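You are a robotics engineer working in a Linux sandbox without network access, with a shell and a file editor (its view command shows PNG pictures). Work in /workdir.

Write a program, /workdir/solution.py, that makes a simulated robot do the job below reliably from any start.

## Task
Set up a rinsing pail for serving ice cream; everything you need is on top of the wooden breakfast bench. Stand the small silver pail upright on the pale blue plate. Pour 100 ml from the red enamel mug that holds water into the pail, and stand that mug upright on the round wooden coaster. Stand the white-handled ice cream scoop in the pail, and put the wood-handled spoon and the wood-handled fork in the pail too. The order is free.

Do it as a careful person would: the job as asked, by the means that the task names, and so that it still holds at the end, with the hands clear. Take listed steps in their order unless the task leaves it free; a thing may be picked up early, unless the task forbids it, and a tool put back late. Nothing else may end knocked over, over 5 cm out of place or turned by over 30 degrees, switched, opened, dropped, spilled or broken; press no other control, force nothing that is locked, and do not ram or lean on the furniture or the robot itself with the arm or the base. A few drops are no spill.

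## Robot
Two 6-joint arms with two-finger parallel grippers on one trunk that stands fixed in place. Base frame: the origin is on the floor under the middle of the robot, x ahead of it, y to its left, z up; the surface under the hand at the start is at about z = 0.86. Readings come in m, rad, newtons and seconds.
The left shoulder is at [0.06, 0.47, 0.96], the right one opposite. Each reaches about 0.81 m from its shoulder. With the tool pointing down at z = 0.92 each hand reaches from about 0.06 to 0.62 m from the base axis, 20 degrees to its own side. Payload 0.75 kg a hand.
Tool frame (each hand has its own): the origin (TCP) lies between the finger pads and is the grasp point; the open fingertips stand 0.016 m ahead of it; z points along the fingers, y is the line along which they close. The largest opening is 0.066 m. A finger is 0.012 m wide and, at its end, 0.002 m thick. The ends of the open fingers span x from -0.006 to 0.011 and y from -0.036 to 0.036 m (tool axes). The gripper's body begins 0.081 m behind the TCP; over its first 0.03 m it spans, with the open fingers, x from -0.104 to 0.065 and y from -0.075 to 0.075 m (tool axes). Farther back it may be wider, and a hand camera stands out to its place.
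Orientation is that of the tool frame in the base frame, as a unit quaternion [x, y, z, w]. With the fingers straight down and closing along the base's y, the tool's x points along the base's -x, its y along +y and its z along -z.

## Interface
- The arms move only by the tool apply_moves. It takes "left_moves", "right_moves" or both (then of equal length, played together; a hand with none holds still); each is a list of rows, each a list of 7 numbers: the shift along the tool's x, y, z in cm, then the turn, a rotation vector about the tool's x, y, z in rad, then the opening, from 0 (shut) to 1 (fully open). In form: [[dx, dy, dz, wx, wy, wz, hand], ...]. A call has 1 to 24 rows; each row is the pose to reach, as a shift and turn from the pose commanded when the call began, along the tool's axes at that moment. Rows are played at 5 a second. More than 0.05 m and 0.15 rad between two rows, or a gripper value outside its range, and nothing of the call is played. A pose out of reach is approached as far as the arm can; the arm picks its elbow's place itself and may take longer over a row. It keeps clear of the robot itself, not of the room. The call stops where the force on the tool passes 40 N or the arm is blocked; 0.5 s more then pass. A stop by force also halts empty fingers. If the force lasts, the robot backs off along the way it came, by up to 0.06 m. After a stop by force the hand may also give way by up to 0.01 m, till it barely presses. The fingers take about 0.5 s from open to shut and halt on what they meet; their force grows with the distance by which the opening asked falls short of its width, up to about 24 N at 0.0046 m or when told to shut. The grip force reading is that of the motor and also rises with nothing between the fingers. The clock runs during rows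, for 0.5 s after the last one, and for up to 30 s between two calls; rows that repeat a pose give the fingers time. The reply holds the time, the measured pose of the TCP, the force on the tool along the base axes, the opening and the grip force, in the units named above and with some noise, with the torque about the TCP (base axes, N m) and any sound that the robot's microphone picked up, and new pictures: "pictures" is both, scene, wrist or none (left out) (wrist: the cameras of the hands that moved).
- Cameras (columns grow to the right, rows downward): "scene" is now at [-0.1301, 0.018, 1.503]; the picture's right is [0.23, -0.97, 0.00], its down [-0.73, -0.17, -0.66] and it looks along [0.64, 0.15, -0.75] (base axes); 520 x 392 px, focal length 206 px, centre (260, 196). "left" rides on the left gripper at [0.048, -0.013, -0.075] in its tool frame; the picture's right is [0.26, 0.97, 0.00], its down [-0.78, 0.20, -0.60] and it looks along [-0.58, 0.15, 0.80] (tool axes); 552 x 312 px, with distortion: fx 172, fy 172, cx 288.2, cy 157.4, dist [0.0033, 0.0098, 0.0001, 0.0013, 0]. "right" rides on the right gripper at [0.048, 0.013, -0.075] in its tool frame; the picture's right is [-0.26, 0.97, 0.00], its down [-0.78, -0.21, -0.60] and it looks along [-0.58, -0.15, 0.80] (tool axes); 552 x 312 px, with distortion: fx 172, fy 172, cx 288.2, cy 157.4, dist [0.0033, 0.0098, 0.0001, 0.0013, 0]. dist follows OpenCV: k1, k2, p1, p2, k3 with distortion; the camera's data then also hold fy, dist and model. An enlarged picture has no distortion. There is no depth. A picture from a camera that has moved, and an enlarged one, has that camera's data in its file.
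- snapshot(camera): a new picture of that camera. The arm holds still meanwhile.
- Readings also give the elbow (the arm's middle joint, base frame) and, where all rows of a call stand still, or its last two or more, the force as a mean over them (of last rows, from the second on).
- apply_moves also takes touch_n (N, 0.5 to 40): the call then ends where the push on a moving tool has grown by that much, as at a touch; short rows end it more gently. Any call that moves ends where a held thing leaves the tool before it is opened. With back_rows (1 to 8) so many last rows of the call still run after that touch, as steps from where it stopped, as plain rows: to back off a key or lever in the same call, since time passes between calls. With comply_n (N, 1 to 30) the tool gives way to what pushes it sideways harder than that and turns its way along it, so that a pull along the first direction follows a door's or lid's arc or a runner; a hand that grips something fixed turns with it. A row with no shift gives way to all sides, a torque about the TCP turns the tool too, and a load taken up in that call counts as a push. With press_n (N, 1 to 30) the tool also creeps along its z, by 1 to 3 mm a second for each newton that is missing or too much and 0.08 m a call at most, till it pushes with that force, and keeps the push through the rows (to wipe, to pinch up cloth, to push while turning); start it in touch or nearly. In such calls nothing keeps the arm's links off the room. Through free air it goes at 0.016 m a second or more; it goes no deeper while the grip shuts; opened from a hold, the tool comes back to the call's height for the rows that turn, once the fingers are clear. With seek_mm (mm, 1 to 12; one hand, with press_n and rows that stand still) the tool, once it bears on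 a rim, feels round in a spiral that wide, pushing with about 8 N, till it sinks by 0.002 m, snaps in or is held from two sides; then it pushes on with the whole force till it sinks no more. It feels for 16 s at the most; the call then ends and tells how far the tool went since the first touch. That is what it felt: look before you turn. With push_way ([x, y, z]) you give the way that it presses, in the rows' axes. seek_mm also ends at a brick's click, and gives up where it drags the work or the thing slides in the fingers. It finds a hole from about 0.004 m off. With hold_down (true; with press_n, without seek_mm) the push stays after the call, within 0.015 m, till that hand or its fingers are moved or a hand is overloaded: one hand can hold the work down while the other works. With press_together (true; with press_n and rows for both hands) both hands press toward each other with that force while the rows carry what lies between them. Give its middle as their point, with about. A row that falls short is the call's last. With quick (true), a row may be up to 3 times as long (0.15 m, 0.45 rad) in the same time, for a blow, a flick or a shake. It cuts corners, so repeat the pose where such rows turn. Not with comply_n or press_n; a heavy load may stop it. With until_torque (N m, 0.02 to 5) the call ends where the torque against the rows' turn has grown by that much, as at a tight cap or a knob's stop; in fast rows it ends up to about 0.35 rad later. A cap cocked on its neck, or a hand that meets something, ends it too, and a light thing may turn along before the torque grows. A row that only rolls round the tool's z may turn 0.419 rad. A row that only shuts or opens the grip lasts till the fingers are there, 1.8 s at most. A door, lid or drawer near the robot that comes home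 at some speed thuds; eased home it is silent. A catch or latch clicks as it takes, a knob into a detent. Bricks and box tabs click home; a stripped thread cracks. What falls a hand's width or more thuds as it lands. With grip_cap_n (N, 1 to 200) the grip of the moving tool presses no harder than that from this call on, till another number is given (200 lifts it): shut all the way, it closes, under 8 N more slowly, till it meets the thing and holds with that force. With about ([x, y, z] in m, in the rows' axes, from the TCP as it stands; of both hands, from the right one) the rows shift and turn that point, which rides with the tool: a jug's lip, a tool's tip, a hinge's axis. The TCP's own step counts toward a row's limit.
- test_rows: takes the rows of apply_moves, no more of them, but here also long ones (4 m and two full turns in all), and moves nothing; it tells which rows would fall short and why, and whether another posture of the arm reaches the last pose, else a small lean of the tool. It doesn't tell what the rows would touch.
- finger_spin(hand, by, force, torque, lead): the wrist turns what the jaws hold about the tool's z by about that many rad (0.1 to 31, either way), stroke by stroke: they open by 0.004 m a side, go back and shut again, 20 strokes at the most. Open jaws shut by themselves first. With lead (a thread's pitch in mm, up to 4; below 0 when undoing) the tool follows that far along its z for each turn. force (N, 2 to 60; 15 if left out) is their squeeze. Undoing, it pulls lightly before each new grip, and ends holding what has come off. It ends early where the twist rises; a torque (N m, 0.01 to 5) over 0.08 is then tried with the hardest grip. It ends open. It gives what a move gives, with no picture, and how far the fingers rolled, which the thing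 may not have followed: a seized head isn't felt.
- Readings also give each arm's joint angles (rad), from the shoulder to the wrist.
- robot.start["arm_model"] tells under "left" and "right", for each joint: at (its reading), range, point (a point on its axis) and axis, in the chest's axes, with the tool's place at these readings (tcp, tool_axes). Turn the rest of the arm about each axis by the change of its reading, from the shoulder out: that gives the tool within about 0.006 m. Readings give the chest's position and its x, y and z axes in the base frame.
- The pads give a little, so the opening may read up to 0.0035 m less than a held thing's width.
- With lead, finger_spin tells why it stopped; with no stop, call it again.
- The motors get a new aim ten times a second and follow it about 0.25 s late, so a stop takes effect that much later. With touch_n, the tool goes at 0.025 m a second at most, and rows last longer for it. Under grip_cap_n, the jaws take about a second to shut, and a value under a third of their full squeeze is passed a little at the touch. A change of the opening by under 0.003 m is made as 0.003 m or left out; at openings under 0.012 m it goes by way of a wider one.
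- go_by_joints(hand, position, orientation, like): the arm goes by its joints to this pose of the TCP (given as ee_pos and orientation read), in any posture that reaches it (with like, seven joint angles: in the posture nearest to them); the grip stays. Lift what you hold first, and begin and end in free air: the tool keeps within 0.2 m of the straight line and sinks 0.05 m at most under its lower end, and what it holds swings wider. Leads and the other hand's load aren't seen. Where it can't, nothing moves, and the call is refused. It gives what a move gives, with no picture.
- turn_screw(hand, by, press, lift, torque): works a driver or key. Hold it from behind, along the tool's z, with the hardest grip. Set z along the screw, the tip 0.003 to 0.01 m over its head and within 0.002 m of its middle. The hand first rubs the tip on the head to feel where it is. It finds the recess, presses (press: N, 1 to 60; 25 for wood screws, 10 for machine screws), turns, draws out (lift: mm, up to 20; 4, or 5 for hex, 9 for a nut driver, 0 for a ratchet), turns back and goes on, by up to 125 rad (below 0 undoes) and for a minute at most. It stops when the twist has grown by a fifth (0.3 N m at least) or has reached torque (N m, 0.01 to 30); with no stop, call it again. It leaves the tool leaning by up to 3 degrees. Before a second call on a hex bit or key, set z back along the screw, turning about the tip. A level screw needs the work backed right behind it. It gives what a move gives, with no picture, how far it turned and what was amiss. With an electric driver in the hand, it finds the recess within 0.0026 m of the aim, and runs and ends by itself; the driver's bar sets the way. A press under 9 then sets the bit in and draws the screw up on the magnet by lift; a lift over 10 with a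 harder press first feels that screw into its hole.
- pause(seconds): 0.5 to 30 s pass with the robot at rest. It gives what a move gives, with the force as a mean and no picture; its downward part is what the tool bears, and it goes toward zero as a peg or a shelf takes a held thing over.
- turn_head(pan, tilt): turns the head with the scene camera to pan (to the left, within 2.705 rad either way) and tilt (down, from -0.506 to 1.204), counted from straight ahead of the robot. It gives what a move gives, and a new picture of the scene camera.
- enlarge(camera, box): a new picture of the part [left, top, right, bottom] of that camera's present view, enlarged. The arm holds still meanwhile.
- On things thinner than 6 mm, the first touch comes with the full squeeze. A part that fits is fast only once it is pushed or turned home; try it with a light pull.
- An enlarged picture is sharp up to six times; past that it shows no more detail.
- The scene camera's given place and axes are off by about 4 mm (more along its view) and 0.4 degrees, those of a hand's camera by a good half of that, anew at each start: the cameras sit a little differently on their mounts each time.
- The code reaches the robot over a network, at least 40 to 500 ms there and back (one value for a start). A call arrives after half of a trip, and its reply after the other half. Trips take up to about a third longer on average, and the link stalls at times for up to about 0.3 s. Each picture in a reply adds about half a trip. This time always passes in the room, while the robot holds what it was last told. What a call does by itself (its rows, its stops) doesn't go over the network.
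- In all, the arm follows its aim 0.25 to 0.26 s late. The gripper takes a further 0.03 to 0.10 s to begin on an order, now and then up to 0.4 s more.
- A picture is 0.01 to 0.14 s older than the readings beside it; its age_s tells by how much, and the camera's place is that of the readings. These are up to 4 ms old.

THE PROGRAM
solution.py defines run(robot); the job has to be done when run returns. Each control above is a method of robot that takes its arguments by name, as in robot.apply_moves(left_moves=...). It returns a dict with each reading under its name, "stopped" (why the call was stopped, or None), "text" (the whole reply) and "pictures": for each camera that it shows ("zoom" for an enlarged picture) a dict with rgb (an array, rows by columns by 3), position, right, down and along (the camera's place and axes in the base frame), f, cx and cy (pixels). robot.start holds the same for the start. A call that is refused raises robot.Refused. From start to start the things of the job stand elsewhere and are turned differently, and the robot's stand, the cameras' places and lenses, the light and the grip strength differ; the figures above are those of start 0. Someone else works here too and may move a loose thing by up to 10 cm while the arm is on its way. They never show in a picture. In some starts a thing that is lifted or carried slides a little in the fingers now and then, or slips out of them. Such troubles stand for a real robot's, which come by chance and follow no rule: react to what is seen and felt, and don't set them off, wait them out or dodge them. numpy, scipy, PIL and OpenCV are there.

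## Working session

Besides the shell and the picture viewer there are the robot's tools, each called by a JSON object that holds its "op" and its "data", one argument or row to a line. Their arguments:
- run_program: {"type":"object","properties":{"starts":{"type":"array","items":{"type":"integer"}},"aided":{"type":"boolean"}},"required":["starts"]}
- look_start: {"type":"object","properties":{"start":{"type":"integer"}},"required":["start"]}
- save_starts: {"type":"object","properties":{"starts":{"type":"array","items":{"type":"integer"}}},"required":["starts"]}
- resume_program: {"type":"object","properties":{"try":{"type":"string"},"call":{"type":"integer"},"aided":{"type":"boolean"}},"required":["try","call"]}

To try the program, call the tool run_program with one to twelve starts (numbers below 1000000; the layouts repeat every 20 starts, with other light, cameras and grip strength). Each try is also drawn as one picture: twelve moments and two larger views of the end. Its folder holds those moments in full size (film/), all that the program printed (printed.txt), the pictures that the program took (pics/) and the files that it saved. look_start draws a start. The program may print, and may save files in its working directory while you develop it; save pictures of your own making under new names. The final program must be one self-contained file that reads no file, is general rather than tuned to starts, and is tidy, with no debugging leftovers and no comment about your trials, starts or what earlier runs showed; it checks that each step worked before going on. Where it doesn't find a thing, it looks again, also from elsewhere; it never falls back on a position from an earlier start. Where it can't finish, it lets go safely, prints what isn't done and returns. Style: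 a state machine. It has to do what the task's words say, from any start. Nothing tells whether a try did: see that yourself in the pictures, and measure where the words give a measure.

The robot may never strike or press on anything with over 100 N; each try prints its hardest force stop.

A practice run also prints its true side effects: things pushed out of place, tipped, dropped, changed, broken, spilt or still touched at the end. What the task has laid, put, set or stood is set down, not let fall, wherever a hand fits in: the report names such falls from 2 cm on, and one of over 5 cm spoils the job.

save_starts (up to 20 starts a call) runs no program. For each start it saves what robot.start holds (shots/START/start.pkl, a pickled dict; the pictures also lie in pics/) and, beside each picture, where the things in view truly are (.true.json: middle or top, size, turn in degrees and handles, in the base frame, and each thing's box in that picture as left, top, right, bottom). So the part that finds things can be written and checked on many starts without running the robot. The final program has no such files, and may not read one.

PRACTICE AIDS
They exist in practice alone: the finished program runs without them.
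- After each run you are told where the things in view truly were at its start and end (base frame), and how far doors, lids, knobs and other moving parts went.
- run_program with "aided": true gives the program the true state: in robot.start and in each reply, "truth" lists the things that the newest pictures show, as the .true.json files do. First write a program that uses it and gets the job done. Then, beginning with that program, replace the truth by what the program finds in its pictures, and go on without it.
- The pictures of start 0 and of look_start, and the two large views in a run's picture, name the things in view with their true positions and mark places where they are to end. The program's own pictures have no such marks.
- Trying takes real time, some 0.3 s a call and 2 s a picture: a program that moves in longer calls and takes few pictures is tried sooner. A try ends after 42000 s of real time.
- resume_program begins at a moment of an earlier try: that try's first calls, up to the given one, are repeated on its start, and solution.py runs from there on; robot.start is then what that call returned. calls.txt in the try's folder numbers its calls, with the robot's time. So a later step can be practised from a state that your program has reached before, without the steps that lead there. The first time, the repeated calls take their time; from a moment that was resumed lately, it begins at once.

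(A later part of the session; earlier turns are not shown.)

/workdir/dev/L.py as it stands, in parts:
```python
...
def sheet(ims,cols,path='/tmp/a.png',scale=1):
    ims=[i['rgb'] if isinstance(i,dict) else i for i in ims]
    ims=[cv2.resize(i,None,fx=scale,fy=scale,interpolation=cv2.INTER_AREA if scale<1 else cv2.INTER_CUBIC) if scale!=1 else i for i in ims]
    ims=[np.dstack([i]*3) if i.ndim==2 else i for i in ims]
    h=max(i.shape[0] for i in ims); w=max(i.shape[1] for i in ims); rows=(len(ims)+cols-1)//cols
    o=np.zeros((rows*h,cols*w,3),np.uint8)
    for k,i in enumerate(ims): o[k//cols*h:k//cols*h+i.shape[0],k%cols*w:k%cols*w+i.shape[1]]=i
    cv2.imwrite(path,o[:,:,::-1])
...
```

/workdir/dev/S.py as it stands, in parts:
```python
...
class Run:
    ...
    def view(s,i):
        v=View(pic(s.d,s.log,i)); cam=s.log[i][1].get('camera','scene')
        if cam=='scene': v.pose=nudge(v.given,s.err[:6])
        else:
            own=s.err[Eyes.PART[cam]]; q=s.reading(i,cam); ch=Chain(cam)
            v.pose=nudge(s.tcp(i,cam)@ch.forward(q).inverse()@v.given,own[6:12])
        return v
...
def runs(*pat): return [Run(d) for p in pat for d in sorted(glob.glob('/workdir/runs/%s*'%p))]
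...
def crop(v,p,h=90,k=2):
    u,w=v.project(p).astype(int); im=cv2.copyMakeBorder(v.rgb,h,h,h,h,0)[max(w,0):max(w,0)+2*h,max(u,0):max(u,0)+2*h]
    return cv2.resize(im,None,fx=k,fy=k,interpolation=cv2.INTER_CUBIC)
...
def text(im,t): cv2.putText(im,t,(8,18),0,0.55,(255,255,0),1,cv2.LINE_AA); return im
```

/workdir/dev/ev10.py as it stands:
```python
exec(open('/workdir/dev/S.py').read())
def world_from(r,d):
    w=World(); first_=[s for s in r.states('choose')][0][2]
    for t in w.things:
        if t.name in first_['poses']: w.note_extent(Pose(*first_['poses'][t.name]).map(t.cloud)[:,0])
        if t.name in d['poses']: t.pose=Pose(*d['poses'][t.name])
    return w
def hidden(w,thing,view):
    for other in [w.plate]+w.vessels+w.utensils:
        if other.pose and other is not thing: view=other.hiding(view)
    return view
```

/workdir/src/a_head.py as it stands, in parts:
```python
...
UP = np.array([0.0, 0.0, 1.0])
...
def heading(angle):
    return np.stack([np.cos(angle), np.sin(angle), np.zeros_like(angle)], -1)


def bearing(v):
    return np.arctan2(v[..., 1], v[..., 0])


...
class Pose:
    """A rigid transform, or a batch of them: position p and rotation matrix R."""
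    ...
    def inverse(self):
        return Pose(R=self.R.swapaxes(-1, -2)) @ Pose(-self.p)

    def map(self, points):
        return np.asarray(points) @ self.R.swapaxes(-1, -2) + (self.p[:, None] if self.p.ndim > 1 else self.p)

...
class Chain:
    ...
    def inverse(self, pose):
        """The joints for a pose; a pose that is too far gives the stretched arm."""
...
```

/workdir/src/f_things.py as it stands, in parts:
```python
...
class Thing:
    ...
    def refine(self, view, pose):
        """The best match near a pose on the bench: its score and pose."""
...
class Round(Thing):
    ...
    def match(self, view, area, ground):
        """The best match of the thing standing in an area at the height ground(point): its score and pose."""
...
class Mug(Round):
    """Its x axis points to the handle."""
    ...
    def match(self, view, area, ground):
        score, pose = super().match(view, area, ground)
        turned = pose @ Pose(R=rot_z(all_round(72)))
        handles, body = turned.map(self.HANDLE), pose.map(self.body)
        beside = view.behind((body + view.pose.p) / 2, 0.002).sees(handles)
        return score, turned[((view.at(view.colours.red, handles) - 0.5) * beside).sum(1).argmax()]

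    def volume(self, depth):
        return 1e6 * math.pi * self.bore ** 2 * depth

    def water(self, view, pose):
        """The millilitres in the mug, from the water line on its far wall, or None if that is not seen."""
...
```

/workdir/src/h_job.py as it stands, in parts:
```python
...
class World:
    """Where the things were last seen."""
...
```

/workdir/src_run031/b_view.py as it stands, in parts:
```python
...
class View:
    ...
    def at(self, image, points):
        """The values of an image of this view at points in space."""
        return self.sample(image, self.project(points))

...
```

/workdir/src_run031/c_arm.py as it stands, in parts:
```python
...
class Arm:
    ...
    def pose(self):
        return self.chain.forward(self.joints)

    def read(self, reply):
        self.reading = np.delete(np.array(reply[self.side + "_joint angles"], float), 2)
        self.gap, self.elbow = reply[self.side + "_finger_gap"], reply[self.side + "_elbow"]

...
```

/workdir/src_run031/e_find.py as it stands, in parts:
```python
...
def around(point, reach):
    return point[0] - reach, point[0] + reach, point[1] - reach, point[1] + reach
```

```bash
cd /workdir && cat src/e_find.py src/f_things.py
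```

```text
# ---------------------------------------------------------------- matching shapes to pictures

def ramp(value, zero, one):
    return np.clip((value - zero) / (one - zero), 0, 1).astype(np.float32)


class Colours:
    """How much each pixel of a picture looks like each material, judged against the bench's wood."""

    def __init__(self, rgb):
        red, green, blue = np.moveaxis(blur(rgb, 0.6) + 4, -1, 0)
        wood = (red > 70) & (red > 1.25 * blue) & (green > 1.1 * blue) & (green > 0.6 * red) & (red < 2.8 * blue)
        if wood.sum() < 200:
            wood = red > 0
        coolness = np.log(blue / red)
        coolness = 1 - coolness / min(-0.3, np.median(coolness[wood]))
        hue = np.log(green / blue) / np.maximum(np.log(red / blue), 0.1)
        tinge = hue - np.median(hue[wood])
        self.shade = np.log(blur(rgb, 0.6) + 15)
        self.light = light = green / np.median(green[wood])
        self.grey = ramp(coolness, 0.35, 0.7) * ramp(light, 0.06, 0.1)
        self.pale = self.grey * ramp(light, 0.35, 0.7)
        self.red = ramp(green / red, 0.58, 0.45) * ramp((green - blue) / red, 0.3, 0.2)
        self.brown = ramp(light, 1.2, 0.8) * ramp(coolness, 0.8, 0.5) * ramp(hue, 0.2, 0.3) * ramp(tinge, 0.0, -0.07)
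        self.wood = ramp(np.abs(coolness + 0.2), 0.95, 0.8) * ramp(light, 0.15, 0.25) * ramp(np.abs(tinge), 0.25, 0.15)


def ring_candidates(view, z, radius, area, count=10, step=0.002):
    """Middles of the level circles at height z along which the picture's edges run best."""
    grid = Grid(area[0] - radius, area[1] + radius, area[2] - radius, area[3] + radius, step)
    rgb, valid = grid.plan(view, z)
    shade = np.log(blur(rgb, 0.6) + 15)
    slope = cv2.Sobel(shade, -1, 0, 1) / 8 + 1j * cv2.Sobel(shade, -1, 1, 0) / 8
    edges = valid * (slope ** 2).sum(-1) / ((np.abs(slope) ** 2).sum(-1) + 0.1 ** 2)
    n = int(radius / step) + 4
    offset = np.arange(-n, n + 1)[:, None] + 1j * np.arange(-n, n + 1) + 1e-9
    band = np.exp(-0.5 * (np.abs(offset) - radius / step) ** 2)
    kernel = band / band.sum() * (offset / np.abs(offset)) ** 2
    score = sum(cv2.filter2D(part(edges).astype(np.float32), -1, part(kernel), borderType=cv2.BORDER_CONSTANT)
                for part in (np.real, np.imag))
    rows, columns = np.nonzero(score == cv2.dilate(score, disc(6)))
    best = np.argsort(-score[rows, columns])[:count]
    return grid.place(rows[best], columns[best], z)


def search(score, guesses, steps):
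    """Narrows in on the parameters with the best score(parameters, slack). Gives that score and them."""
    random = np.random.default_rng(0)
    for width in (3, 2.5, 2, 1.5, 1, 0.7, 0.5, 0.3, 0.2, 0):
        scores = score(guesses, 0.0014 + 0.0005 * width)
        order = np.argsort(-scores)[:12]
        best = guesses[order]
        guesses = np.r_[best, np.resize(best, (240, len(steps))) + width * random.normal(0, steps, (240, len(steps)))]
    return scores[order[0]], best[0]


def edge(view, points, across):
    """How clearly, from 0 to 1, the colour differs on the two sides of points."""
    step = view.at(view.colours.shade, points + across) - view.at(view.colours.shade, points - across)
    step = np.linalg.norm(step - 0.6 * step.mean(-1, keepdims=True), axis=-1)
    return step / np.hypot(step, 0.15)


def outward(view, curves):
    """The directions in which curves that run anticlockwise are crossed in the picture."""
    return unit(np.cross(curves - view.pose.p, np.gradient(curves, axis=1)))


def seen_mean(seen, values):
    """The mean of values over the points that are seen; it counts for less where these are few."""
    return (values * seen).sum(1) / np.maximum(seen.sum(1), 0.5 * seen.shape[1])


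def around(point, reach):
    return point[0] - reach, point[0] + reach, point[1] - reach, point[1] + reach


# ---------------------------------------------------------------- the things of the job

class Thing:
    """Something to be found; cloud holds points on it, in its own frame.

    score(view, poses, slack) tells how well poses match a picture, and enough is the least score that counts.
    A thing to be taken has grips(), its thickness between the fingers (wall) and their gap beforehand (opening).
    """

    name, hollow, inside, enough, pose = "", False, False, 0.0, None

    @property
    def points(self):
        return self.pose.map(self.cloud)

    def any_grips(self):
        """Its grips, and those that serve only to shift it."""
        return self.grips()

    def hiding(self, view):
        """The view without what this hides. A flat thing counts as nearer than it is, so that it hides its like."""
        share = 1.0 if self.hollow else 0.7
        return view.behind(view.pose.p + share * (self.points - view.pose.p), share * 0.004)

    def refine(self, view, pose):
        """The best match near a pose on the bench: its score and pose."""
        steps = np.array([0.001, 0.001, 0, 0, 0, 0.012])

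        def score(guesses, slack):
            return self.score(view, nudge(pose, guesses * steps), slack) - 2e-4 * (guesses ** 2).sum(1)

        best, guess = search(score, np.zeros((1, 6)), steps > 0)
        return best, nudge(pose, guess * steps)


class Round(Thing):
    """Its pose has the origin in the middle of its foot."""

    radius = foot_radius = height = 0.0

    def __init__(self):
        levels = np.linspace(0, self.height, int(self.height / 0.006) + 2)
        self.cloud = np.concatenate([ring(self.radius_at(z), int(1000 * self.radius), z) for z in levels])

    @property
    def middle(self):
        return self.pose.map(UP * self.height / 2)

    @property
    def top(self):
        return self.pose.map(UP * self.height)

    def radius_at(self, z):
        return self.foot_radius + (self.radius - self.foot_radius) * z / self.height

    def rim(self, view, poses):
        rim = poses.map(ring(self.radius, 60, self.height))
        return rim, outward(view, rim)

    def outline(self, view, poses):
        """Points down one side of the wall as it is seen, round the foot, and up the other side."""
        eye, run = poses.inverse().map([view.pose.p]), np.linspace(-1.85, 1.85, 36)
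        spread = np.arccos(np.minimum(self.radius_at(eye[..., 2]) / apart(eye, 0), 0.9))
        z = self.height * np.maximum(np.abs(run) - 1, 0)[:, None]
        outline = poses.map(self.radius_at(z) * heading(bearing(eye) + spread * np.clip(run, -1, 1)) + z * UP)
        return outline, outward(view, outline)

    def match(self, view, area, ground):
        """The best match of the thing standing in an area at the height ground(point): its score and pose."""
        tops = ring_candidates(view, BENCH_Z + self.height + 0.005 * self.hollow, self.radius, area)
        if self.hollow:
            tops = view.at_height(view.project(tops), ground(tops)[:, None] + self.height)
        poses = Pose(tops - self.height * UP)
        likely = np.argsort(-self.score(view, poses, 0.003))[:3]
        return max((self.refine(view, poses[i]) for i in likely), key=first)

    def rim_grips(self, sides, pitches, depth, radius):
        """Tool poses, in the thing's frame, that pinch its wall from above on these sides."""
        side, pitch, flip = combinations(sides, pitches, (0, math.pi)).T
        slope = (self.radius - self.foot_radius) / self.height
        rim = Pose(R=rot_z(side)) @ Pose([radius, 0, self.height], rot_y(math.pi + slope) @ rot_z(flip + math.pi / 2))
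        return rim @ Pose(0.4 * depth * UP, rot_y(pitch)) @ Pose(np.outer(0.6 * depth / np.cos(pitch) - FINGERTIP, UP))


class Plate(Round):
    name, radius, foot_radius, height, enough = "plate", 0.1, 0.1, 0.013, 0.6

    def score(self, view, poses, slack):
        rim, out = self.rim(view, poses)
        inside, outside = (view.at(view.colours.grey, rim + side * out) for side in (-0.005, 0.01))
        return seen_mean(view.sees(rim), edge(view, rim, slack * out) * inside * (1 - 0.7 * outside))


class Coaster(Round):
    name, radius, foot_radius, height, enough = "coaster", 0.042, 0.046, 0.009, 0.28

    def score(self, view, poses, slack):
        """A pale wooden face within dark bark."""
        light, (rim, out) = view.colours.light, self.rim(view, poses)
        bark, beside = view.at(light, rim + slack * out), view.at(light, rim + 0.009 * out - 0.004 * UP)
        fit = ramp(bark / view.at(light, rim - slack * out), 0.9, 0.35) * ramp(bark / beside, 1.0, 0.7)
        return seen_mean(view.sees(rim), fit * view.at(view.colours.wood, rim - 0.004 * out))


class Pail(Round):
    name, radius, foot_radius, height, enough = "pail", 0.0675, 0.054, 0.1, 0.5
    hollow, floor, opening, wall = True, 0.004, 0.036, 0.0035

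    def score(self, view, poses, slack):
        """The rim round a grey inside, and from the side also the outline."""
        rim, outline = (seen_mean(view.sees(curve), edge(view, curve, slack * out))
                        for curve, out in (self.rim(view, poses), self.outline(view, poses)))
        inside = poses.map(ring(0.8 * self.radius, 30, self.height))
        grey = seen_mean(view.sees(inside), view.at(view.colours.grey, inside))
        share = 0.3 * (apart(view.pose.p, poses.p[0]) > 3 * self.radius)
        return rim ** (1 - share) * outline ** share * ramp(grey, 0, 0.6)

    def grips(self):
        return self.rim_grips(all_round(16), np.linspace(-0.75, 0.75, 7), 0.028, 0.0635)


class Mug(Round):
    """Its x axis points to the handle."""

    name, radius, foot_radius, height, enough = "mug", 0.036, 0.036, 0.075, 0.5
    hollow, bore, floor, opening, wall = True, 0.034, 0.005, 0.03, 0.0035
    EXTRA_TILT = 0.052  # water clings to the lip, and the wrist trails its aim
    HANDLE = np.array([[0.036 + 0.034 * math.sin(a), 0, 0.04 + 0.021 * math.cos(a)] for a in np.linspace(0.2, 2.9, 16)])

    def __init__(self):
        super().__init__()
        self.body, self.cloud = self.cloud, np.r_[self.cloud, self.HANDLE + (0.005, 0, 0)]

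    def score(self, view, poses, slack):
        """The metal bead along the rim, and red enamel below it."""
        red, (bead, out) = view.colours.red, self.rim(view, poses)
        sides = [(bead + 0.0019 * side * out, (slack - 0.0006) * side * out) for side in (-1, 1)]
        fit = sum(edge(view, at, step) * (1 - view.at(red, at - step)) for at, step in sides) / 2
        wall = poses.map(ring(self.bore, 30, self.height - 0.013))
        return seen_mean(view.sees(bead), fit) * ramp(seen_mean(view.sees(wall), view.at(red, wall)), 0.1, 0.45)

    def match(self, view, area, ground):
        score, pose = super().match(view, area, ground)
        turned = pose @ Pose(R=rot_z(all_round(72)))
        handles, body = turned.map(self.HANDLE), pose.map(self.body)
        beside = view.behind((body + view.pose.p) / 2, 0.002).sees(handles)
        return score, turned[((view.at(view.colours.red, handles) - 0.5) * beside).sum(1).argmax()]

    def volume(self, depth):
        return 1e6 * math.pi * self.bore ** 2 * depth

    def water(self, view, pose):
        """The millilitres in the mug, from the water line on its far wall, or None if that is not seen."""
        levels = np.arange(0.006, self.height - 0.009, 0.0002)
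        eye = pose.inverse().map(view.pose.p)
        foot = self.bore * heading(bearing(-eye) + np.linspace(-0.9, 0.9, 41))
        lines = foot + np.multiply.outer(levels[:, None] - foot @ pose.R[2] / pose.R[2, 2], UP)
        at_rim = lines + (eye - lines) * (self.height - lines[..., 2:]) / (eye[2] - lines[..., 2:])
        shown = (view.sees(pose.map(lines)) & (apart(at_rim, 0) < self.bore - 0.003))[:-8]
        redness = view.at(view.colours.shade, pose.map(lines)) @ (1.0, -0.5, -0.5)
        step = (np.clip(redness[8:] - redness[:-8], -0.6, 0.6) * shown).sum(1) / (shown.sum(1) + 4)
        if step.max() < 0.1:
            return None
        near = np.clip(step - 0.6 * step.max(), 0, None) * (np.abs(np.arange(len(step)) - step.argmax()) < 10)
        return self.volume(np.average(levels[4:-4], weights=near) - self.floor)

    def tilt_keeping(self, millilitres):
        """The tilt at which just that much stays in the mug."""
        tilts, across = np.linspace(0.05, 1.55, 200), np.linspace(-1, 1, 201)
        depth = np.maximum(self.height - self.floor - np.outer(np.tan(tilts), self.bore * (1 + across)), 0)
        kept = self.volume(np.average(depth, axis=1, weights=np.sqrt(1 - across ** 2)))
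        return np.interp(-millilitres, -kept, tilts) + self.EXTRA_TILT

    def grips(self):
        return self.rim_grips(np.radians([-90, -70, 70, 90]), [0], 0.022, 0.0343)


class Utensil(Thing):
    """A long thing. Its pose has the origin at the handle's end and x toward the working end."""

    def __init__(self, name, sections, parts, wooden, holds, enough):
        self.name, self.wooden, self.holds, self.enough = name, wooden, holds, enough
        self.sections = np.array(sections) / 1000
        self.length, self.height = self.sections[-1, 0], 2 * self.section(0.07)[1]
        self.wall = 2 * self.section(holds[0])[0]
        self.opening = self.wall + 0.024
        self.along = np.arange(0.003, self.length - 0.002, 0.004)
        self.wide, self.thick = self.section(self.along)
        self.spine = np.outer(self.along, [1, 0, 0])
        self.part = np.searchsorted(parts, self.along)
        self.ends = np.outer([0, self.length] + [parts[0]] * wooden, [1, 0, 0])
        self.cloud = np.concatenate([np.c_[self.along, y * self.wide, z * self.thick] for y, z, _ in ring(1, 8)])

    @property
    def middle(self):
        return self.pose.map([self.length / 2, 0, 0])

    @property
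    def inside(self):
        """Whether it leans in the pail."""
        return self.pose is not None and self.pose.R[2, 0] < -0.3

    def section(self, along):
        """Half the width and half the thickness, that far from the handle's end."""
        return [np.interp(along, self.sections[:, 0], column / 2) for column in self.sections[:, 1:].T]

    def score(self, view, poses, slack, margin=1.2):
        """Outline and colour of handle, neck and working end; the worst of these parts counts most."""
        c, (x, y, z) = view.colours, poses.R.transpose(2, 0, 1)[:, :, None]
        spine, ends = poses.map(self.spine), poses.map(self.ends)
        across = unit(np.cross(x, spine - view.pose.p))
        half = across * np.hypot(self.wide * (across * y).sum(-1), self.thick * (across * z).sum(-1))[..., None]

        def colour(points):
            return np.where(self.wooden & (self.part == 0), view.at(c.brown, points), view.at(c.pale, points))

        left, right = (edge(view, spine + side * half, slack * across)
                       * (0.4 + 0.6 * colour(spine + side * (half - slack * across))) for side in (-1, 1))
        fit = np.sqrt(left * right) * (0.3 + 0.7 * np.maximum(colour(spine - 0.3 * half), colour(spine + 0.3 * half)))
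        seen = view.sees(spine - margin * half) & view.sees(spine + margin * half)
        mean, weights = seen_mean(seen, fit), seen * (self.part == np.arange(3)[:, None, None])
        worst = (((fit * weights).sum(2) + mean) / (weights.sum(2) + 1)).min(0)
        ending = np.where(view.sees(ends), edge(view, ends, slack * x), 0.6).mean(1)
        return (0.6 * mean + 0.4 * worst) * (0.8 + 0.2 * ending)

    def in_sight(self, view, poses):
        """For handle, neck and working end, from 0 to 1, whether enough of it is in sight to judge by."""
        seen = view.sees(poses.map(self.spine))
        return ramp(np.array([seen[:, self.part == part].mean(1) for part in range(3)]), 0.1, 0.55)

    def resting(self, level, ground):
        """Level poses at height 0, raised onto the ground and tipped so that the thing's middle lies lowest."""
        slopes, middle = np.linspace(-0.15, 0.15, 11), np.array([self.length / 2, 0, 0])
        heights = (ground(level.map(self.spine))[..., None, :] + np.outer(slopes, self.along - middle[0])).max(-1)
        lift = np.multiply.outer(heights.min(-1) + self.height / 2, UP)
        return level @ Pose(middle + lift, rot_y(slopes[heights.argmin(-1)])) @ Pose(-middle)

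    def match(self, view, area, ground):
        """The best match of the thing lying in an area, with all its parts in sight: its score and pose."""
        c, grid, z = view.colours, Grid(*area, 0.003), BENCH_Z + self.height / 2
        pale = view.at(c.pale, grid.points(z))
        ridge = (blur(pale, 1) - blur(pale, 6)) * (pale > 0.5) * view.sees(grid.points(z))
        necks = grid.place(*np.nonzero(ridge >= min(0.2, ridge.max())), z)[::2]
        neck = self.along[self.part == 1].mean()
        rough = sum(view.at(c.brown if self.wooden and not part else c.pale, necks[:, None] + ring(along - neck, 120))
                    for along, part in zip(self.along[2::4], self.part[2::4]))
        i, j = np.unravel_index(np.argsort(-rough, axis=None)[:3000], rough.shape)

        def lying(guess):
            return self.resting(Pose(guess * LEVEL, rot_z(guess[..., 2])) @ Pose([-neck, 0, 0]), ground)

        def score(guesses, slack):
            poses = lying(guesses)
            return self.score(view, poses, slack) * self.in_sight(view, poses).min(0)

        best, guess = search(score, np.c_[necks[i, :2], all_round(120)[j]], (0.001, 0.001, 0.012))
        return best, lying(guess)

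    def handle_grips(self, holds, leans):
        """Tool poses, in the thing's frame, that pinch the handle with the fingertips just over the bench."""
        hold, lean, pitch, flip = combinations(holds, leans, np.linspace(-0.75, 0.75, 7), (0, math.pi)).T
        tips = np.c_[hold, 0 * hold, -0.4 * self.height + 0.006 * np.abs(np.sin(pitch)) + 0.01 * np.abs(lean)]
        return Pose(tips, rot_x(lean) @ rot_y(math.pi + pitch) @ rot_z(flip)).backed(FINGERTIP)

    def grips(self):
        return self.handle_grips(self.holds, [0])

    def any_grips(self):
        return self.handle_grips((self.holds[0], 0.07), (-0.25, 0, 0.25))

    def leaning(self, pail, side, skew, out, up=0.0, roll=0.0, air=0.0):
        """Poses in the pail: the handle over a side of the rim, the tip that far out and skew rad from opposite."""
        tips = np.multiply.outer(pail.floor + up, UP) - np.expand_dims(out, -1) * heading(side + skew)
        over = np.multiply.outer(pail.height + 0.7 * self.height + air, UP)
        down = unit(tips - pail.radius * heading(side) - over)
        turn = rot_z(bearing(down)) @ rot_y(-np.arcsin(down[..., 2])) @ rot_x(roll)
        return Pose(pail.pose.p + tips, turn) @ Pose([-self.length, 0, 0])

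    def match_inside(self, view, pail):
        """The best match of the thing in the pail, leaning about the way it last did: its score and pose."""
        lean = bearing(-self.pose.R[:, 0])

        def score(guesses, slack):
            poses = self.leaning(pail, *guesses.T)
            broadside = np.linalg.norm(np.cross(poses.R[..., 0], unit(pail.top - view.pose.p)), axis=-1)
            doubt = (guesses - (lean, 0, 0.047, 0)) ** 2 @ (0.1, 0.01, 400, 100)
            clear = ramp(broadside, 0, 0.6) * self.in_sight(view, poses)[0]
            return self.score(view, poses, slack, margin=0) * clear - doubt

        guesses = combinations(lean + np.linspace(-1.2, 1.2, 49), np.linspace(-1.4, 1.4, 15), [0.047], (0, 0.02))
        best, guess = search(score, guesses, (0.015, 0.04, 0.001, 0.002))
        return best, self.leaning(pail, *guess)


def make_utensils():
    """Their shapes, as sections in mm: distance from the handle's end, width and thickness."""
    handle = [(0, 14, 8), (79, 14, 8), (81, 9, 2)]
    scoop = [(0, 12, 12), (7, 21, 21), (30, 24, 24), (70, 25, 25), (115, 14, 14), (143, 15, 15),
             (148, 32, 20), (157, 44, 28), (166, 48, 30), (175, 44, 28), (184, 32, 20), (190, 8, 6)]
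    bowl = [(128, 9, 2), (132, 24, 4), (139, 36, 6), (148, 41, 8), (158, 36, 6), (165, 24, 4), (169, 6, 2)]
    tines = [(129, 9, 2), (131, 23, 2), (190, 23, 2)]
    return [Utensil("scoop", scoop, (0.08, 0.142), wooden=False, holds=(0.035, 0.05), enough=0.38),
            Utensil("fork", handle + tines, (0.08, 0.13), wooden=True, holds=(0.022, 0.04), enough=0.44),
            Utensil("spoon", handle + bowl, (0.08, 0.128), wooden=True, holds=(0.018, 0.03), enough=0.44)]
```

```bash
cd /workdir && cat src/g_plan.py; ls runs | tail -30; cat dev/L.py; cat dev/chk.py; df -h /workdir | tail -1
```

```text
# ---------------------------------------------------------------- planning

class Space:
    """What is in the way of a hand and its load."""

    def __init__(self, things, back):
        self.tree = cKDTree(np.concatenate([thing.points for thing in things] + [np.zeros((1, 3))]))
        self.back = back

    def clearance(self, points):
        """How near points come to a thing of the job, up to 4 cm."""
        return np.minimum(self.tree.query(points, distance_upper_bound=0.04)[0], 0.04).min(-1)

    def intrusion(self, points):
        """How deep points reach among the other things, which stand behind those of the job."""
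        return np.clip(np.minimum(points[..., 0] - self.back, BENCH_Z + 0.11 - points[..., 2]), 0, None).max(-1)

    def cost(self, points, least=0.003):
        clearance = self.clearance(points)
        return np.where(clearance < least, np.inf, 0.008 / (clearance + 1e-6)) + 30 * self.intrusion(points)


def strain(arm, *poses):
    """The cost of taking poses in turn: high near the arm's limits, endless beyond them or too near the bench."""
    joints = np.array([arm.chain.inverse(pose) for pose in poses])
    room = np.min([arm.chain.room(q) for q in joints], 0)
    smooth = (np.abs(np.diff(joints, axis=0)) < 0.9).all((0, -1))
    lowest = np.min([pose.map(HAND_CORNERS)[..., 2] for pose in poses], (0, -1))
    cost = 0.15 / np.clip(room, 0.06, 0.5) + 25 * np.maximum(Chain.EASY_ELBOW - joints[..., 2].min(0), 0) ** 2
    return np.where((room > 0.06) & smooth & (lowest > BENCH_Z + 0.03), cost, np.inf)


def turning(arm, start, end, limit):
    most = np.abs(arm.chain.inverse(end) - arm.chain.inverse(start)).max(-1)
    return np.where(most < limit, 0.15 * most, np.inf)


def feasible(poses, costs):
    """The poses whose cost is not endless, but at least one, and their costs."""
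    keep = np.argsort(costs)[:max(1, np.isfinite(costs).sum())]
    return poses[keep], costs[keep]


def cheapest(rough, extra):
    """The least of rough[i] + extra(i) and its index; extra is never negative, and asked for only where needed."""
    best = np.inf, 0
    for i in np.argsort(rough)[:200]:
        if rough[i] >= best[0]:
            break
        best = min(best, (rough[i] + extra(i), i), key=first)
    return best


class Errand:
    """Standing a vessel on its goal: which arm does it, how it holds the thing, and where it lets go."""

    HOVER, RISE, SLANT = 0.065, 0.03, 0.0

    def __init__(self, thing, goal, world, arms):
        self.thing, self.goal, self.world, self.arms = thing, goal, world, arms
        self.arm, self.hold, self.cost = None, None, np.inf
        self.held, self.setbacks = False, 0
        self.hand, self.grips = hand_cloud(thing.opening), thing.grips()
        self.limit = 2.7 if thing.hollow else np.inf

    @property
    def grasp(self):
        return self.thing.pose @ self.hold.inverse()

    def hover(self, tool):
        return tool.backed(self.HOVER) if self.thing.hollow else tool.shifted(self.HOVER * UP)

    def entry(self, places):
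        """From where, counted from a place, the thing is lowered to it."""
        return self.RISE * UP - self.SLANT * LEVEL * places.R[..., 0]

    def candidates(self):
        """Poses in which the thing may be left, and their own costs."""
        return Pose(self.goal.top, rot_z(all_round(24))), np.zeros(24)

    def obstacles(self):
        return self.world.space(self.thing, self.goal)

    def places(self):
        """The candidates that nothing blocks, and their costs."""
        poses, costs = self.candidates()
        sweep = [poses.shifted(share * self.entry(poses)).map(self.thing.cloud[::3])
                 for share in np.arange(0, 1, 0.015 / self.RISE)]
        return feasible(poses, costs + 2 * self.obstacles().cost(np.concatenate(sweep, 1)))

    def taking(self, arm, grasps, space, enough=np.inf):
        """The costs of taking the thing with these tool poses; those that are above enough may fall short."""
        costs = strain(arm, self.hover(grasps), grasps, grasps.shifted(0.04 * UP))
        costs += 2 * (1 + grasps.R[:, 2, 2]) ** 2 + 15 * grasps.R[:, 2, 1] ** 2
        likely = costs < enough
        hands = [pose[likely].map(self.hand) for pose in (grasps, self.hover(grasps))]
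        costs[likely] += space.cost(np.concatenate(hands, 1))
        return costs

    def leaving(self, arm, hold, start, places, space):
        """The least cost of letting go of the thing at one of the places, and the tool's pose for it."""
        poses, costs = places
        tools = poses @ hold.inverse()
        costs = costs + strain(arm, tools.shifted(self.entry(poses)), tools, tools.backed(0.05))
        costs += turning(arm, start, tools, self.limit) if start else 0
        cost, i = cheapest(costs, lambda j: space.cost(tools[j].map(self.hand), 0.006))
        return cost, tools[i]

    def release(self):
        """The tool's pose for letting go of the thing as it is held now; after setbacks, another than the best."""
        poses, costs = self.places()
        places = poses, costs + self.setbacks * np.random.random(len(costs))
        cost, tool = self.leaving(self.arm, self.hold, self.arm.pose, places, self.world.space(self.thing))
        if cost == np.inf:
            raise Setback("there is no way to set the %s down" % self.thing.name)
        return tool

    def plan(self, whim):
        """Chooses arm and hold, the more at random the greater whim is."""
        space, places = self.world.space(self.thing), self.places()
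        grasps, holds = self.thing.pose @ self.grips, self.grips.inverse()
        costs = np.concatenate([self.taking(arm, grasps, space) for arm in self.arms])
        choices = [(arm, holds[i], grasps[i]) for arm in self.arms for i in range(len(holds.p))]
        self.cost, k = cheapest(costs + whim * np.random.random(len(costs)),
                                lambda j: self.leaving(*choices[j], places, space)[0])
        self.arm, self.hold, _ = choices[k]
        return self


class Insertion(Errand):
    """Leaning a utensil in the pail nearly as it will rest. Skewed alike, all three reach the floor past each other."""

    RISE, SLANT = 0.125, 0.06
    SEATS = {"scoop": (1.0, 0.9), "fork": (5.2, 0.9)}  # side and skew that leave room for those that follow

    def candidates(self):
        thing, pail = self.thing, self.goal
        side, skew, up, roll, air = combinations(all_round(24), np.linspace(-0.9, 0.9, 5), (0, 0.01, 0.02),
                                                 all_round(8), (0.012, 0.06, 0.15) if thing.wooden else [0.012]).T
        poses = thing.leaning(pail, side, skew, 0.046 - 0.45 * thing.wide.max() + 0.1 * up, 0.008 + up, roll, air)
        best_side, best_skew = self.SEATS.get(thing.name, (side, skew))
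        off_seat = np.hypot(apart(heading(side), heading(best_side)), skew - best_skew)
        return poses, ramp(off_seat, 0.1, 0.8) + 40 * up + 5 * air + 0.2 * np.sin(roll) ** 2

    def obstacles(self):
        return self.world.space(self.thing, self.goal, self.world.plate)


class Relay(Errand):
    """Setting a thing down elsewhere on the bench, so that its own errand becomes easier."""

    def __init__(self, errand):
        super().__init__(errand.thing, errand.goal, errand.world, errand.arms)
        thing, world = self.thing, self.world
        x, y, yaw = combinations(np.linspace(world.front, world.back - 0.05, 7), np.arange(-0.32, 0.5, 0.04),
                                 all_round(12)).T
        poses = Pose(np.c_[x, y, 0 * x + BENCH_Z], rot_z(yaw))
        poses = poses[world.ground(poses.p) == BENCH_Z]
        if not thing.hollow:
            poses = poses @ Pose([-thing.holds[0], 0, thing.height / 2])
        points, space = poses.map(thing.cloud[::3]), self.obstacles()
        within = np.all((points[..., 0] > world.front - 0.02) & (points[..., 0] < world.back - 0.025), 1)
        poses, _ = feasible(poses, np.where(within & (space.clearance(points) > 0.015), 0, np.inf))
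        costs, places, grips = np.full(len(poses.p), np.inf), errand.places(), errand.grips
        for arm, i in itertools.product(self.arms, range(len(grips.p))):
            leaving = errand.leaving(arm, grips[i].inverse(), None, places, space)[0]
            if leaving < costs.min() + 1:
                costs = np.minimum(costs, leaving + errand.taking(arm, poses @ grips[i], space, costs - leaving))
        self.stations, self.grips = feasible(poses, costs), thing.any_grips()

    def candidates(self):
        return self.stations

    def obstacles(self):
        return self.world.space(self.thing)


class Pour:
    """Tilting the held mug over the pail, about the lip that lies opposite the fingers."""

    TILTS = np.linspace(0, 1.58, 12)
    SHORT, HEIGHT, RUN_UP, LIFT = 0.014, 0.038, 0.09, 0.03

    def __init__(self, errand, pail):
        self.errand, self.mug, self.pail = errand, errand.thing, pail
        arm, sides = errand.arm, all_round(24)
        tools = [self.tool(np.full(len(sides), tilt), sides) for tilt in self.TILTS]
        costs = strain(arm, *tools) + turning(arm, arm.pose, tools[0], errand.limit)
        if not np.isfinite(costs.min()):
            raise Setback("there is no way to tilt the mug over the pail")
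        self.side = sides[costs.argmin()]

    def tool(self, tilt, side):
        """The tool's pose; the mug starts off nearer to the shoulder, and is over the pail before the water runs."""
        hand, top = self.errand.hold.inverse(), self.pail.top
        homeward = unit((self.errand.arm.chain.shoulder - top) * LEVEL)
        run_up = np.multiply.outer(self.RUN_UP * ramp(tilt, 0.6, 0), homeward)
        height = np.multiply.outer(self.HEIGHT + self.LIFT * ramp(tilt, 0.68, 0.3), UP)
        middle = Pose(top - self.SHORT * heading(side) + run_up + height, rot_z(side) @ rot_y(tilt))
        return middle @ Pose(-UP * self.mug.height / 2, rot_z(math.pi - bearing(hand.p))) @ hand

    def run(self, brim, last):
        """Tilts until the water is at the brim, then briskly on so that it does not dribble, and back."""
        arm = self.errand.arm
        for start, end, turn in ((0, brim, 0.3), (brim, last, 0.35), (last, 0, 0.4)):
            arm.follow(lambda t: arm.solve(self.tool(start + t * (end - start), self.side)), turn=turn)
            if end == last:
                arm.wait(2)
028_start1012
028_start1013
028_start1014
028_start1015
029_start1100
029_start1101
029_start1102
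029_start1103
029_start1104
029_start1105
029_start1106
029_start1107
030_start1100
030_start1101
030_start1106
030_start1109
030_start1116
030_start1118
031_start1100
031_start1116
031_start1121
031_start1122
031_start1123
031_start1124
031_start1125
031_start1127
031_start1130
031_start1137
032_start67
032_start77
import pickle,glob,cv2,numpy as np,os,json
def rundir(n):
    return sorted(glob.glob('/workdir/runs/%03d_*'%n))[0] if isinstance(n,int) else n
def load(n):
    log,notes=pickle.load(open(rundir(n)+'/log.pkl','rb'))
    nums=sorted({int(os.path.basename(f).split('_')[0]) for f in glob.glob(rundir(n)+'/pics/*.png')})
    have=[e for e in log if e[2]['pictures']]
    for e,k in zip(have[::-1],nums[::-1]): e[2]['picno']=k
    return log,notes
def pic(n,log,i,cam=None):
    ps=log[i][2]['pictures']; cam=cam or list(ps)[0]
    p=dict(ps[cam]); p['rgb']=cv2.imread('%s/pics/%03d_%s.png'%(rundir(n),log[i][2]['picno'],cam))[:,:,::-1].copy(); return p
def sheet(ims,cols,path='/tmp/a.png',scale=1):
    ims=[i['rgb'] if isinstance(i,dict) else i for i in ims]
    ims=[cv2.resize(i,None,fx=scale,fy=scale,interpolation=cv2.INTER_AREA if scale<1 else cv2.INTER_CUBIC) if scale!=1 else i for i in ims]
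    ims=[np.dstack([i]*3) if i.ndim==2 else i for i in ims]
    h=max(i.shape[0] for i in ims); w=max(i.shape[1] for i in ims); rows=(len(ims)+cols-1)//cols
    o=np.zeros((rows*h,cols*w,3),np.uint8)
    for k,i in enumerate(ims): o[k//cols*h:k//cols*h+i.shape[0],k%cols*w:k%cols*w+i.shape[1]]=i
    cv2.imwrite(path,o[:,:,::-1])
np.set_printoptions(precision=4,suppress=True,linewidth=200)
os.system('rm -f /tmp/a.png')
# usage: chk.py RUNS : summary of each try and a sheet with the last view of pail and mug
exec(open('/workdir/dev/S.py').read())
ims=[]
for r in runs(*sys.argv[1:]):
    S=r.states(); last=S[-1][2]
    g=[n[3] and round(n[3]) for n in r.notes if n[1]=='result' and n[2]=='gauge']; mv=sum(bool(n[3]) for n in r.notes if n[1]=='result' and n[2]=='has_moved')
    F=max(np.linalg.norm(e[2].get(s+'_force',0)) for e in r.log for s in('left','right'))
    tilt=max([np.degrees(np.arccos((r.tcp(i,'left')@Pose(*r.state_at(i)[2]['hold'])).R[2,2])) for i,e in enumerate(r.log) if e[0]=='pause' and e[1]['seconds']==2]+[0])
    print(r.name,'fill %.0f tilt %.1f gauge'%(last['filling'] or 0,tilt),g,'goalmoves',mv,'F%.0f'%F,' '.join('%s%s:%s%.1f'%(s[2]['thing'][:3],'R'*(s[2]['kind']=='Relay'),s[2]['arm'][0],s[2]['cost']) for s in r.states('approach')))
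    v=r.sv(len(r.surveys())-1); P=last['poses']
    im=np.hstack([crop(v,P['mug'][0]+.03*UP,125,1.5)[:,80:-80],crop(v,P['pail'][0]+.07*UP,125,1.5)[:,15:-15]]); ims.append(text(np.ascontiguousarray(im),r.name))
sheet(ims,3)
/dev/vda        252G  2.6G   79G   4% /
```

```bash
cd /workdir && cat dev/S.py; cat runs/032_start67/printed.txt | tail -20; cat exp/short.py; cat exp/aid.py; cat exp/common.py; cat dev/wl.py
```

```text
import sys; sys.path.insert(0,'/workdir/dev')
from L import *
import time
for _f in sorted(glob.glob('/workdir/src/*.py')): exec(compile(open(_f).read(),_f,'exec'))
NAMES={'pail':'ice pail','plate':'dessert plate','mug':'enamel camping mug','coaster':'birch coaster','scoop':'ice cream scoop','spoon':'wood-handled spoon','fork':'wood-handled fork'}
class Run:
    def __init__(s,d):
        s.d=d=rundir(d); s.log,s.notes=load(d); s.name=os.path.basename(d)
        e=[n[2] for n in s.notes if n[1]=='errors']; s.err=e[-1] if e else np.zeros(42)
        s.nt=4
        if len(s.err)==30: s.err=np.r_[s.err[:18],[0]*6,s.err[18:],[0]*6]; s.nt=5
        lay=int(d.split('start')[1].split('_')[0])%20
        T={o['name']:o for o in json.load(open('/workdir/shots/%d/pics/000_scene.true.json'%lay))['things']}
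        s.T={k:T[v] for k,v in NAMES.items()}
    def idx(s,tag): return [n[0] for n in s.notes if n[1]==tag]
    def reading(s,i,side):
        while side+'_ee_pos' not in s.log[i][2]: i-=1
        return np.delete(np.array(s.log[i][2][side+'_joint angles']),2)
    def tcp(s,i,side):
        return Chain(side,s.err[Eyes.PART[side]][12:]).forward(s.reading(i,side)+s.err[Eyes.PART[side]][:6])
    def view(s,i):
        v=View(pic(s.d,s.log,i)); cam=s.log[i][1].get('camera','scene')
        if cam=='scene': v.pose=nudge(v.given,s.err[:6])
        else:
            own=s.err[Eyes.PART[cam]]; q=s.reading(i,cam); ch=Chain(cam)
            v.pose=nudge(s.tcp(i,cam)@ch.forward(q).inverse()@v.given,own[6:12])
        return v
    def survey(s,k=0):
        if s.idx('mosaic'): return stitch([s.view(j) for j in s.idx('mosaic')])
        i=s.idx('survey')[k]; return stitch([s.view(j) for j in range(i-s.nt+1,i+1)])
    def truth(s,i):
        T={o['name']:o for o in s.log[i][2].get('truth',[])}; return {k:T[v] for k,v in NAMES.items() if v in T}
def runs(*pat): return [Run(d) for p in pat for d in sorted(glob.glob('/workdir/runs/%s*'%p))]
def circ(c,r,n=48):
    a=np.linspace(0,2*np.pi,n,endpoint=False); return np.asarray(c)+r*np.c_[np.cos(a),np.sin(a),0*a]
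def dots(img,pix,col=(0,255,0),k=1):
    for u,v in (np.asarray(pix).reshape(-1,2)+0.5)*k-0.5:
        if 0<=u<img.shape[1]-1 and 0<=v<img.shape[0]-1: cv2.circle(img,(int(round(u*8)),int(round(v*8))),7,col,-1,cv2.LINE_AA,3)
    return img
class Replay:
    class Refused(Exception): pass
    class Over(BaseException): pass
    def __init__(s,r): s.run=r; s.i=0; s.start=s.reply(0)
    def reply(s,i):
        d=dict(s.run.log[i][2])
        if 'refused' in d: raise s.Refused(d['refused'])
        d['pictures']={c:pic(s.run.d,s.run.log,i,c) for c in d['pictures']}; return d
    def note(s,*a): pass
    def __getattr__(s,n):
        def g(**k):
            s.i+=1
            if s.i>=len(s.run.log) or s.run.log[s.i][0]!=n: raise s.Over('call %d: %s'%(s.i,n))
            return s.reply(s.i)
        return g
def wrap(a): return (a+math.pi)%(2*math.pi)-math.pi
def _states(s,name=None): return [(n[0],n[2],n[3]) for n in s.notes if n[1]=='state' and name in(None,n[2])]
def _state_at(s,i): return [x for x in s.states() if x[0]<i][-1]
def _pics(s): return [i for i,e in enumerate(s.log) if e[2]['pictures'] and i>0]
Run.states=_states; Run.state_at=_state_at; Run.pics=_pics
def labelled(r,i):
    im=r.view(i).rgb.copy(); st=r.state_at(i); cv2.putText(im,'%d %s %s'%(i,st[1],st[2]['thing']),(25,20),0,0.55,(0,255,0),1,cv2.LINE_AA); return im
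def _surveys(s):
    I=[i for i in s.pics() if s.log[i][0]=='enlarge' and abs(s.log[i][2]['pictures']['zoom']['f']-760)<8]
    return [I[k:k+4] for k in range(0,len(I),4)]
def _sv(s,k): return stitch([s.view(j) for j in s.surveys()[k]])
Run.surveys=_surveys; Run.sv=_sv
def crop(v,p,h=90,k=2):
    u,w=v.project(p).astype(int); im=cv2.copyMakeBorder(v.rgb,h,h,h,h,0)[max(w,0):max(w,0)+2*h,max(u,0):max(u,0)+2*h]
    return cv2.resize(im,None,fx=k,fy=k,interpolation=cv2.INTER_CUBIC)
def _truth_at(s,i):
    T=dict(s.T)
    for j in range(i+1): T.update(s.truth(j))
    return T
Run.truth_at=_truth_at
def true_pose(thing,t):
    c=np.array(t['centre'],float)
    if isinstance(thing,Utensil):
        if t.get('handles'):
            d=unit(c-np.array(t['handles'][0]))
        else: d=heading(np.radians(t['yaw']+90))
        return Pose(c,rot_z(bearing(d))@rot_y(-np.arcsin(d[2])))@Pose([-thing.length/2,0,0])
    R=rot_z(np.radians(t['yaw']))
    if thing.name=='mug': c=c-0.0195*R[:,0]
    return Pose([c[0],c[1],t['foot_top_z'][0]],R)
def all_things(): return [Plate(),Coaster(),Pail(),Mug()]+make_utensils()
def _arm(s,i,side):
    while side+'_ee_pos' not in s.log[i][2]: i-=1
    a=Arm.__new__(Arm); a.side=side; e=s.err[Eyes.PART[side]]; a.offsets=e[:6]; a.chain=Chain(side,e[12:]); a.nominal=Chain(side); a.read(s.log[i][2]); return a
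def _mview(s,i):
    v=s.view(i)
    for side in('left','right'): v=s.arm(i,side).blocking(v)
    return v
Run.arm=_arm; Run.mview=_mview
def _kind(s,i):
    p=list(s.log[i][2]['pictures'].values())[0]; return s.log[i][1].get('camera'),int(round(p['f'],-1))
Run.kind=_kind
def shade(v):
    im=v.rgb.copy(); m=v.sight<8; im[m]=im[m]*0.6+np.array([0,0,100]); return im
def draw(im,v,t,p,col=(0,255,0)):
    if isinstance(t,Utensil):
        sp=p.map(t.spine); ac=unit(np.cross(p.R[:,0],sp-v.pose.p)); half=ac*np.hypot(t.wide*(ac@p.R[:,1]),t.thick*(ac@p.R[:,2]))[:,None]; pts=np.r_[sp+half,sp-half]
    else: pts=t.rim(v,p[None])[0][0]
    s=v.sees(pts); dots(im,v.project(pts[s]),col); dots(im,v.project(pts[~s]),(255,0,255)); return im
def text(im,t): cv2.putText(im,t,(8,18),0,0.55,(255,255,0),1,cv2.LINE_AA); return im
Setback in approach: the scoop has been moved
The rinsing pail is set up, with about 97 ml of water.
_run=Pour.run; _n=[0]
def _short(self,brim,last):
    _n[0]+=1
    _run(self,brim,last-0.07*(_n[0]==1))
Pour.run=_short
def main(robot):
    job=Job(robot)
    def hook(name):
        f=getattr(job,name)
        def g(*a,**k):
            e=job.errand
            robot.note('state',name,dict(errors=job.eyes.errors.copy(),poses={t.name:(t.pose.p,t.pose.R) for t in job.world.things if t.pose},thing=e and e.thing.name,arm=e and e.arm and e.arm.side,hold=e and e.hold and (e.hold.p,e.hold.R),kind=type(e).__name__,cost=e and e.cost,filling=job.filling,missing=[t.name for t in job.missing]))
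            out=f(*a,**k)
            if name in('gauge','has_moved'): robot.note('result',name,out)
            return out
        g.__name__=name
        setattr(job,name,g)
    for n,f in list(vars(Job).items()):
        if callable(f) and n not in('run','__init__','open_steps','pour_is_due'): hook(n)
    try: job.run()
    finally: robot.note('errors',job.eyes.errors.copy())
import pickle, time, traceback
class Rec:
    def __init__(s, robot):
        s.r=robot; s.start=robot.start; s.Refused=robot.Refused; s.log=[('start',{},s.strip(robot.start))]; s.notes=[]
    def strip(s,r):
        d={k:v for k,v in r.items() if k!='pictures'}
        d['pictures']={c:{a:b for a,b in p.items() if a!='rgb'} for c,p in r.get('pictures',{}).items()}
        return d
    def __getattr__(s,n):
        f=getattr(s.r,n)
        def g(**k):
            try: r=f(**k)
            except s.Refused as e:
                s.log.append((n,k,{'refused':str(e),'pictures':{}})); raise
            s.log.append((n,k,s.strip(r))); return r
        return g
    def note(s,*a): s.notes.append((len(s.log)-1,)+a)
def run(robot):
    np.set_printoptions(precision=4,suppress=True,linewidth=200)
    rec=Rec(robot)
    try: main(rec)
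    except Exception: print(traceback.format_exc())
    finally: pickle.dump((rec.log,rec.notes),open('log.pkl','wb'))
# unrolled far wall of the mug (level upward) before and after the pour
exec(open('/workdir/dev/ev10.py').read())
def strip(m,v,p,ml):
    lv=ml/m.volume(1)+m.floor; L=lv+np.arange(.009,-.009,-.0001); eye=p.inverse().map(v.pose.p)
    pts=m.bore*heading(bearing(-eye)+np.linspace(-.7,.7,130))+np.multiply.outer(L,UP)[:,None]
    im=v.at(v.rgb,p.map(pts)); im=(255*(im/255.)**.6).astype(np.uint8); im[90,:12]=im[90,-12:]=(0,255,0); return im
A=[]
for r in runs(*sys.argv[1:]):
    m=Mug(); st=r.states('measure')[-1]; r.err=st[2]['errors']; v=r.view(st[0]+1); p=m.refine(v,Pose(*st[2]['poses']['mug']))[1]; f=m.water(v,p)
    a=text(strip(m,v,p,f),'%s %.0f'%(r.name[-4:],f))
    n=[n for n in r.notes if n[1]=='verify'][0]; r.err=r.states()[-1][2]['errors']
    A.append(np.vstack([a,text(strip(m,r.view(n[0]),Pose(n[3],n[4]),n[5]),'%.0f'%n[5])]))
sheet(A,12)
```

```bash
cd /workdir && cat > dev/g67.py <<'E'
exec(open('/workdir/dev/S.py').read())
def strip(m,v,p):
    L=np.arange(.072,.0,-.0002); eye=p.inverse().map(v.pose.p)
    pts=m.bore*heading(bearing(-eye)+np.linspace(-.9,.9,200))+np.multiply.outer(L,UP)[:,None]
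    im=v.at(v.rgb,p.map(pts)); im=(255*(im/255.)**.5).astype(np.uint8)
    ml=m.water(v,p); k=int((.072-(ml/m.volume(1)+m.floor))/.0002); im[k,:12]=im[k,-12:]=(0,255,0)
    return text(im,'%.0f'%ml)
ims=[]
for r in runs(*sys.argv[1:]):
    m=Mug(); st=r.states('measure')[-1]; r.err=st[2]['errors']; v=r.view(st[0]+1); p=m.refine(v,Pose(*st[2]['poses']['mug']))[1]
    row=[strip(m,v,p)]
    for st in r.states('gauge')[:1]:
        r.err=st[2]['errors']; i=[i for i in r.pics() if i>st[0] and r.kind(i)[1]==700][0]; v=r.mview(i)
        w=World()
        for t in w.things: t.pose=Pose(*st[2]['poses'][t.name])
        s,p=m.match(v,around(w.mug.top,.03),w.ground)
        row+= [strip(m,v,p), cv2.resize((255*(crop(v,p.p+.05*UP,130,1)/255.)**.6).astype(np.uint8),(360,360))]
    ims.append(np.hstack(row))
sheet(ims,2)
E
python3 dev/g67.py 032
```

```text
(no output)
```

View /tmp/a.png

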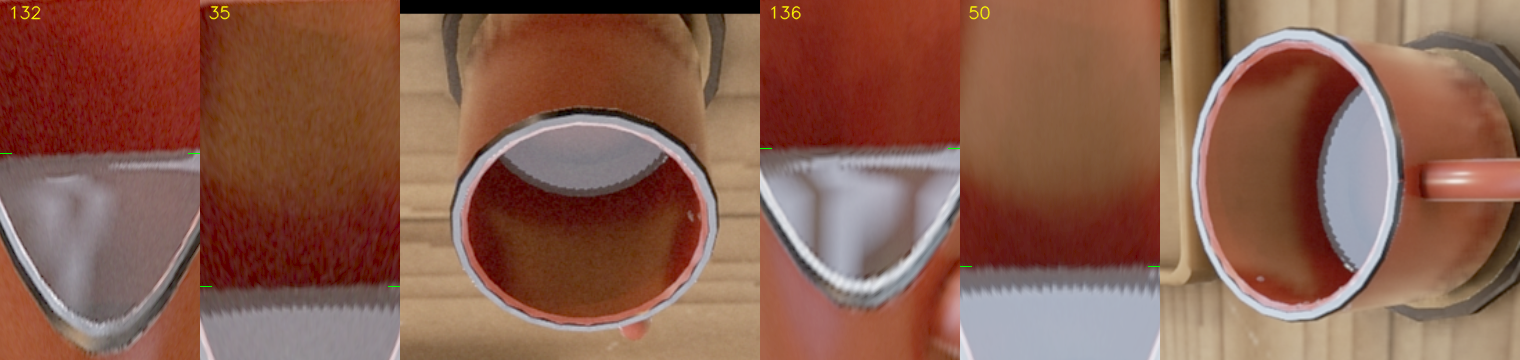

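```bash
cd /workdir; cat dev/tilt.py; cat dev/trace.py
```

```text
exec(open('/workdir/dev/ev10.py').read())
rows=[]
for r in runs(*sys.argv[1:]):
    g=[n[3] for n in r.notes if n[1]=='result' and n[2]=='gauge']; n=[n for n in r.notes if n[1]=='verify'][0]; m=Mug()
    P=[i for i,e in enumerate(r.log) if e[0]=='pause' and e[1]['seconds']==2]; i=P[-1]; d=r.state_at(i)[2]; r.err=d['errors']; H=Pose(*d['hold']); T=r.tcp(i,'left')
    est=np.degrees(np.arccos((T@H).R[2,2])); left=n[5]+(17 if r.name=='029_start1107' else 0); eff=np.degrees(m.tilt_keeping(left))
    hand=H.inverse(); out=unit(hand.p*LEVEL); lean=np.degrees(np.arcsin(hand.R[:,2]@out))
    rows.append((eff-est,lean,1e3*apart(hand.p,0),1e3*hand.p[2],1e3*r.log[i][2]['left_finger_gap'],(g[-1] or left)-left,np.sign(hand.R[:,1]@out),est-np.degrees(m.tilt_keeping(d['filling']-100)),left))
    print(r.name[:3],r.name[-4:],'err %5.1f lean %5.1f r %.1f z %.1f gap %.1f gauge-err %5.1f side %2d short %.1f left %.0f'%rows[-1])
R=np.array(rows); print(np.corrcoef(R.T)[0].round(2),R[:,0].mean(),R[:,0].std())
for cols in([1],[1,4],[5],[1,5],[1,6],[1,8]):
    A=np.c_[R[:,cols],np.ones(len(R))]; c=np.linalg.lstsq(A,R[:,0],rcond=None)[0]; print(cols,c,(A@c-R[:,0]).std())
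# usage: trace.py RUNPAT [from to] : prints calls and changes of the true poses
exec(open('/workdir/dev/S.py').read())
a,b=(int(sys.argv[2]),int(sys.argv[3])) if len(sys.argv)>2 else (1,10**6)
for r in runs(sys.argv[1]):
    last={}
    for i,(n,k,d) in enumerate(r.log):
        ch=[]
        for name,t in r.truth(i).items():
            key=(t['centre'],t['yaw'],t['tilt'],t['foot_top_z'][0])
            if last.get(name)!=key: ch.append('%s %s y%d t%d f%.3f'%((name,)+key)); last[name]=key
        if a<=i<=b and (ch or len(sys.argv)>2):
            st=r.state_at(i); side=st[2]['arm'] or 'left'
            print(i,'%.1f'%d.get('time_s',0),n[:8],st[1],r.tcp(i,side).p.round(3),d.get(side+'_finger_gap',''),d.get(side+'_force',''),(d.get('stopped') or '')[:70],'|',' ; '.join(ch))
```

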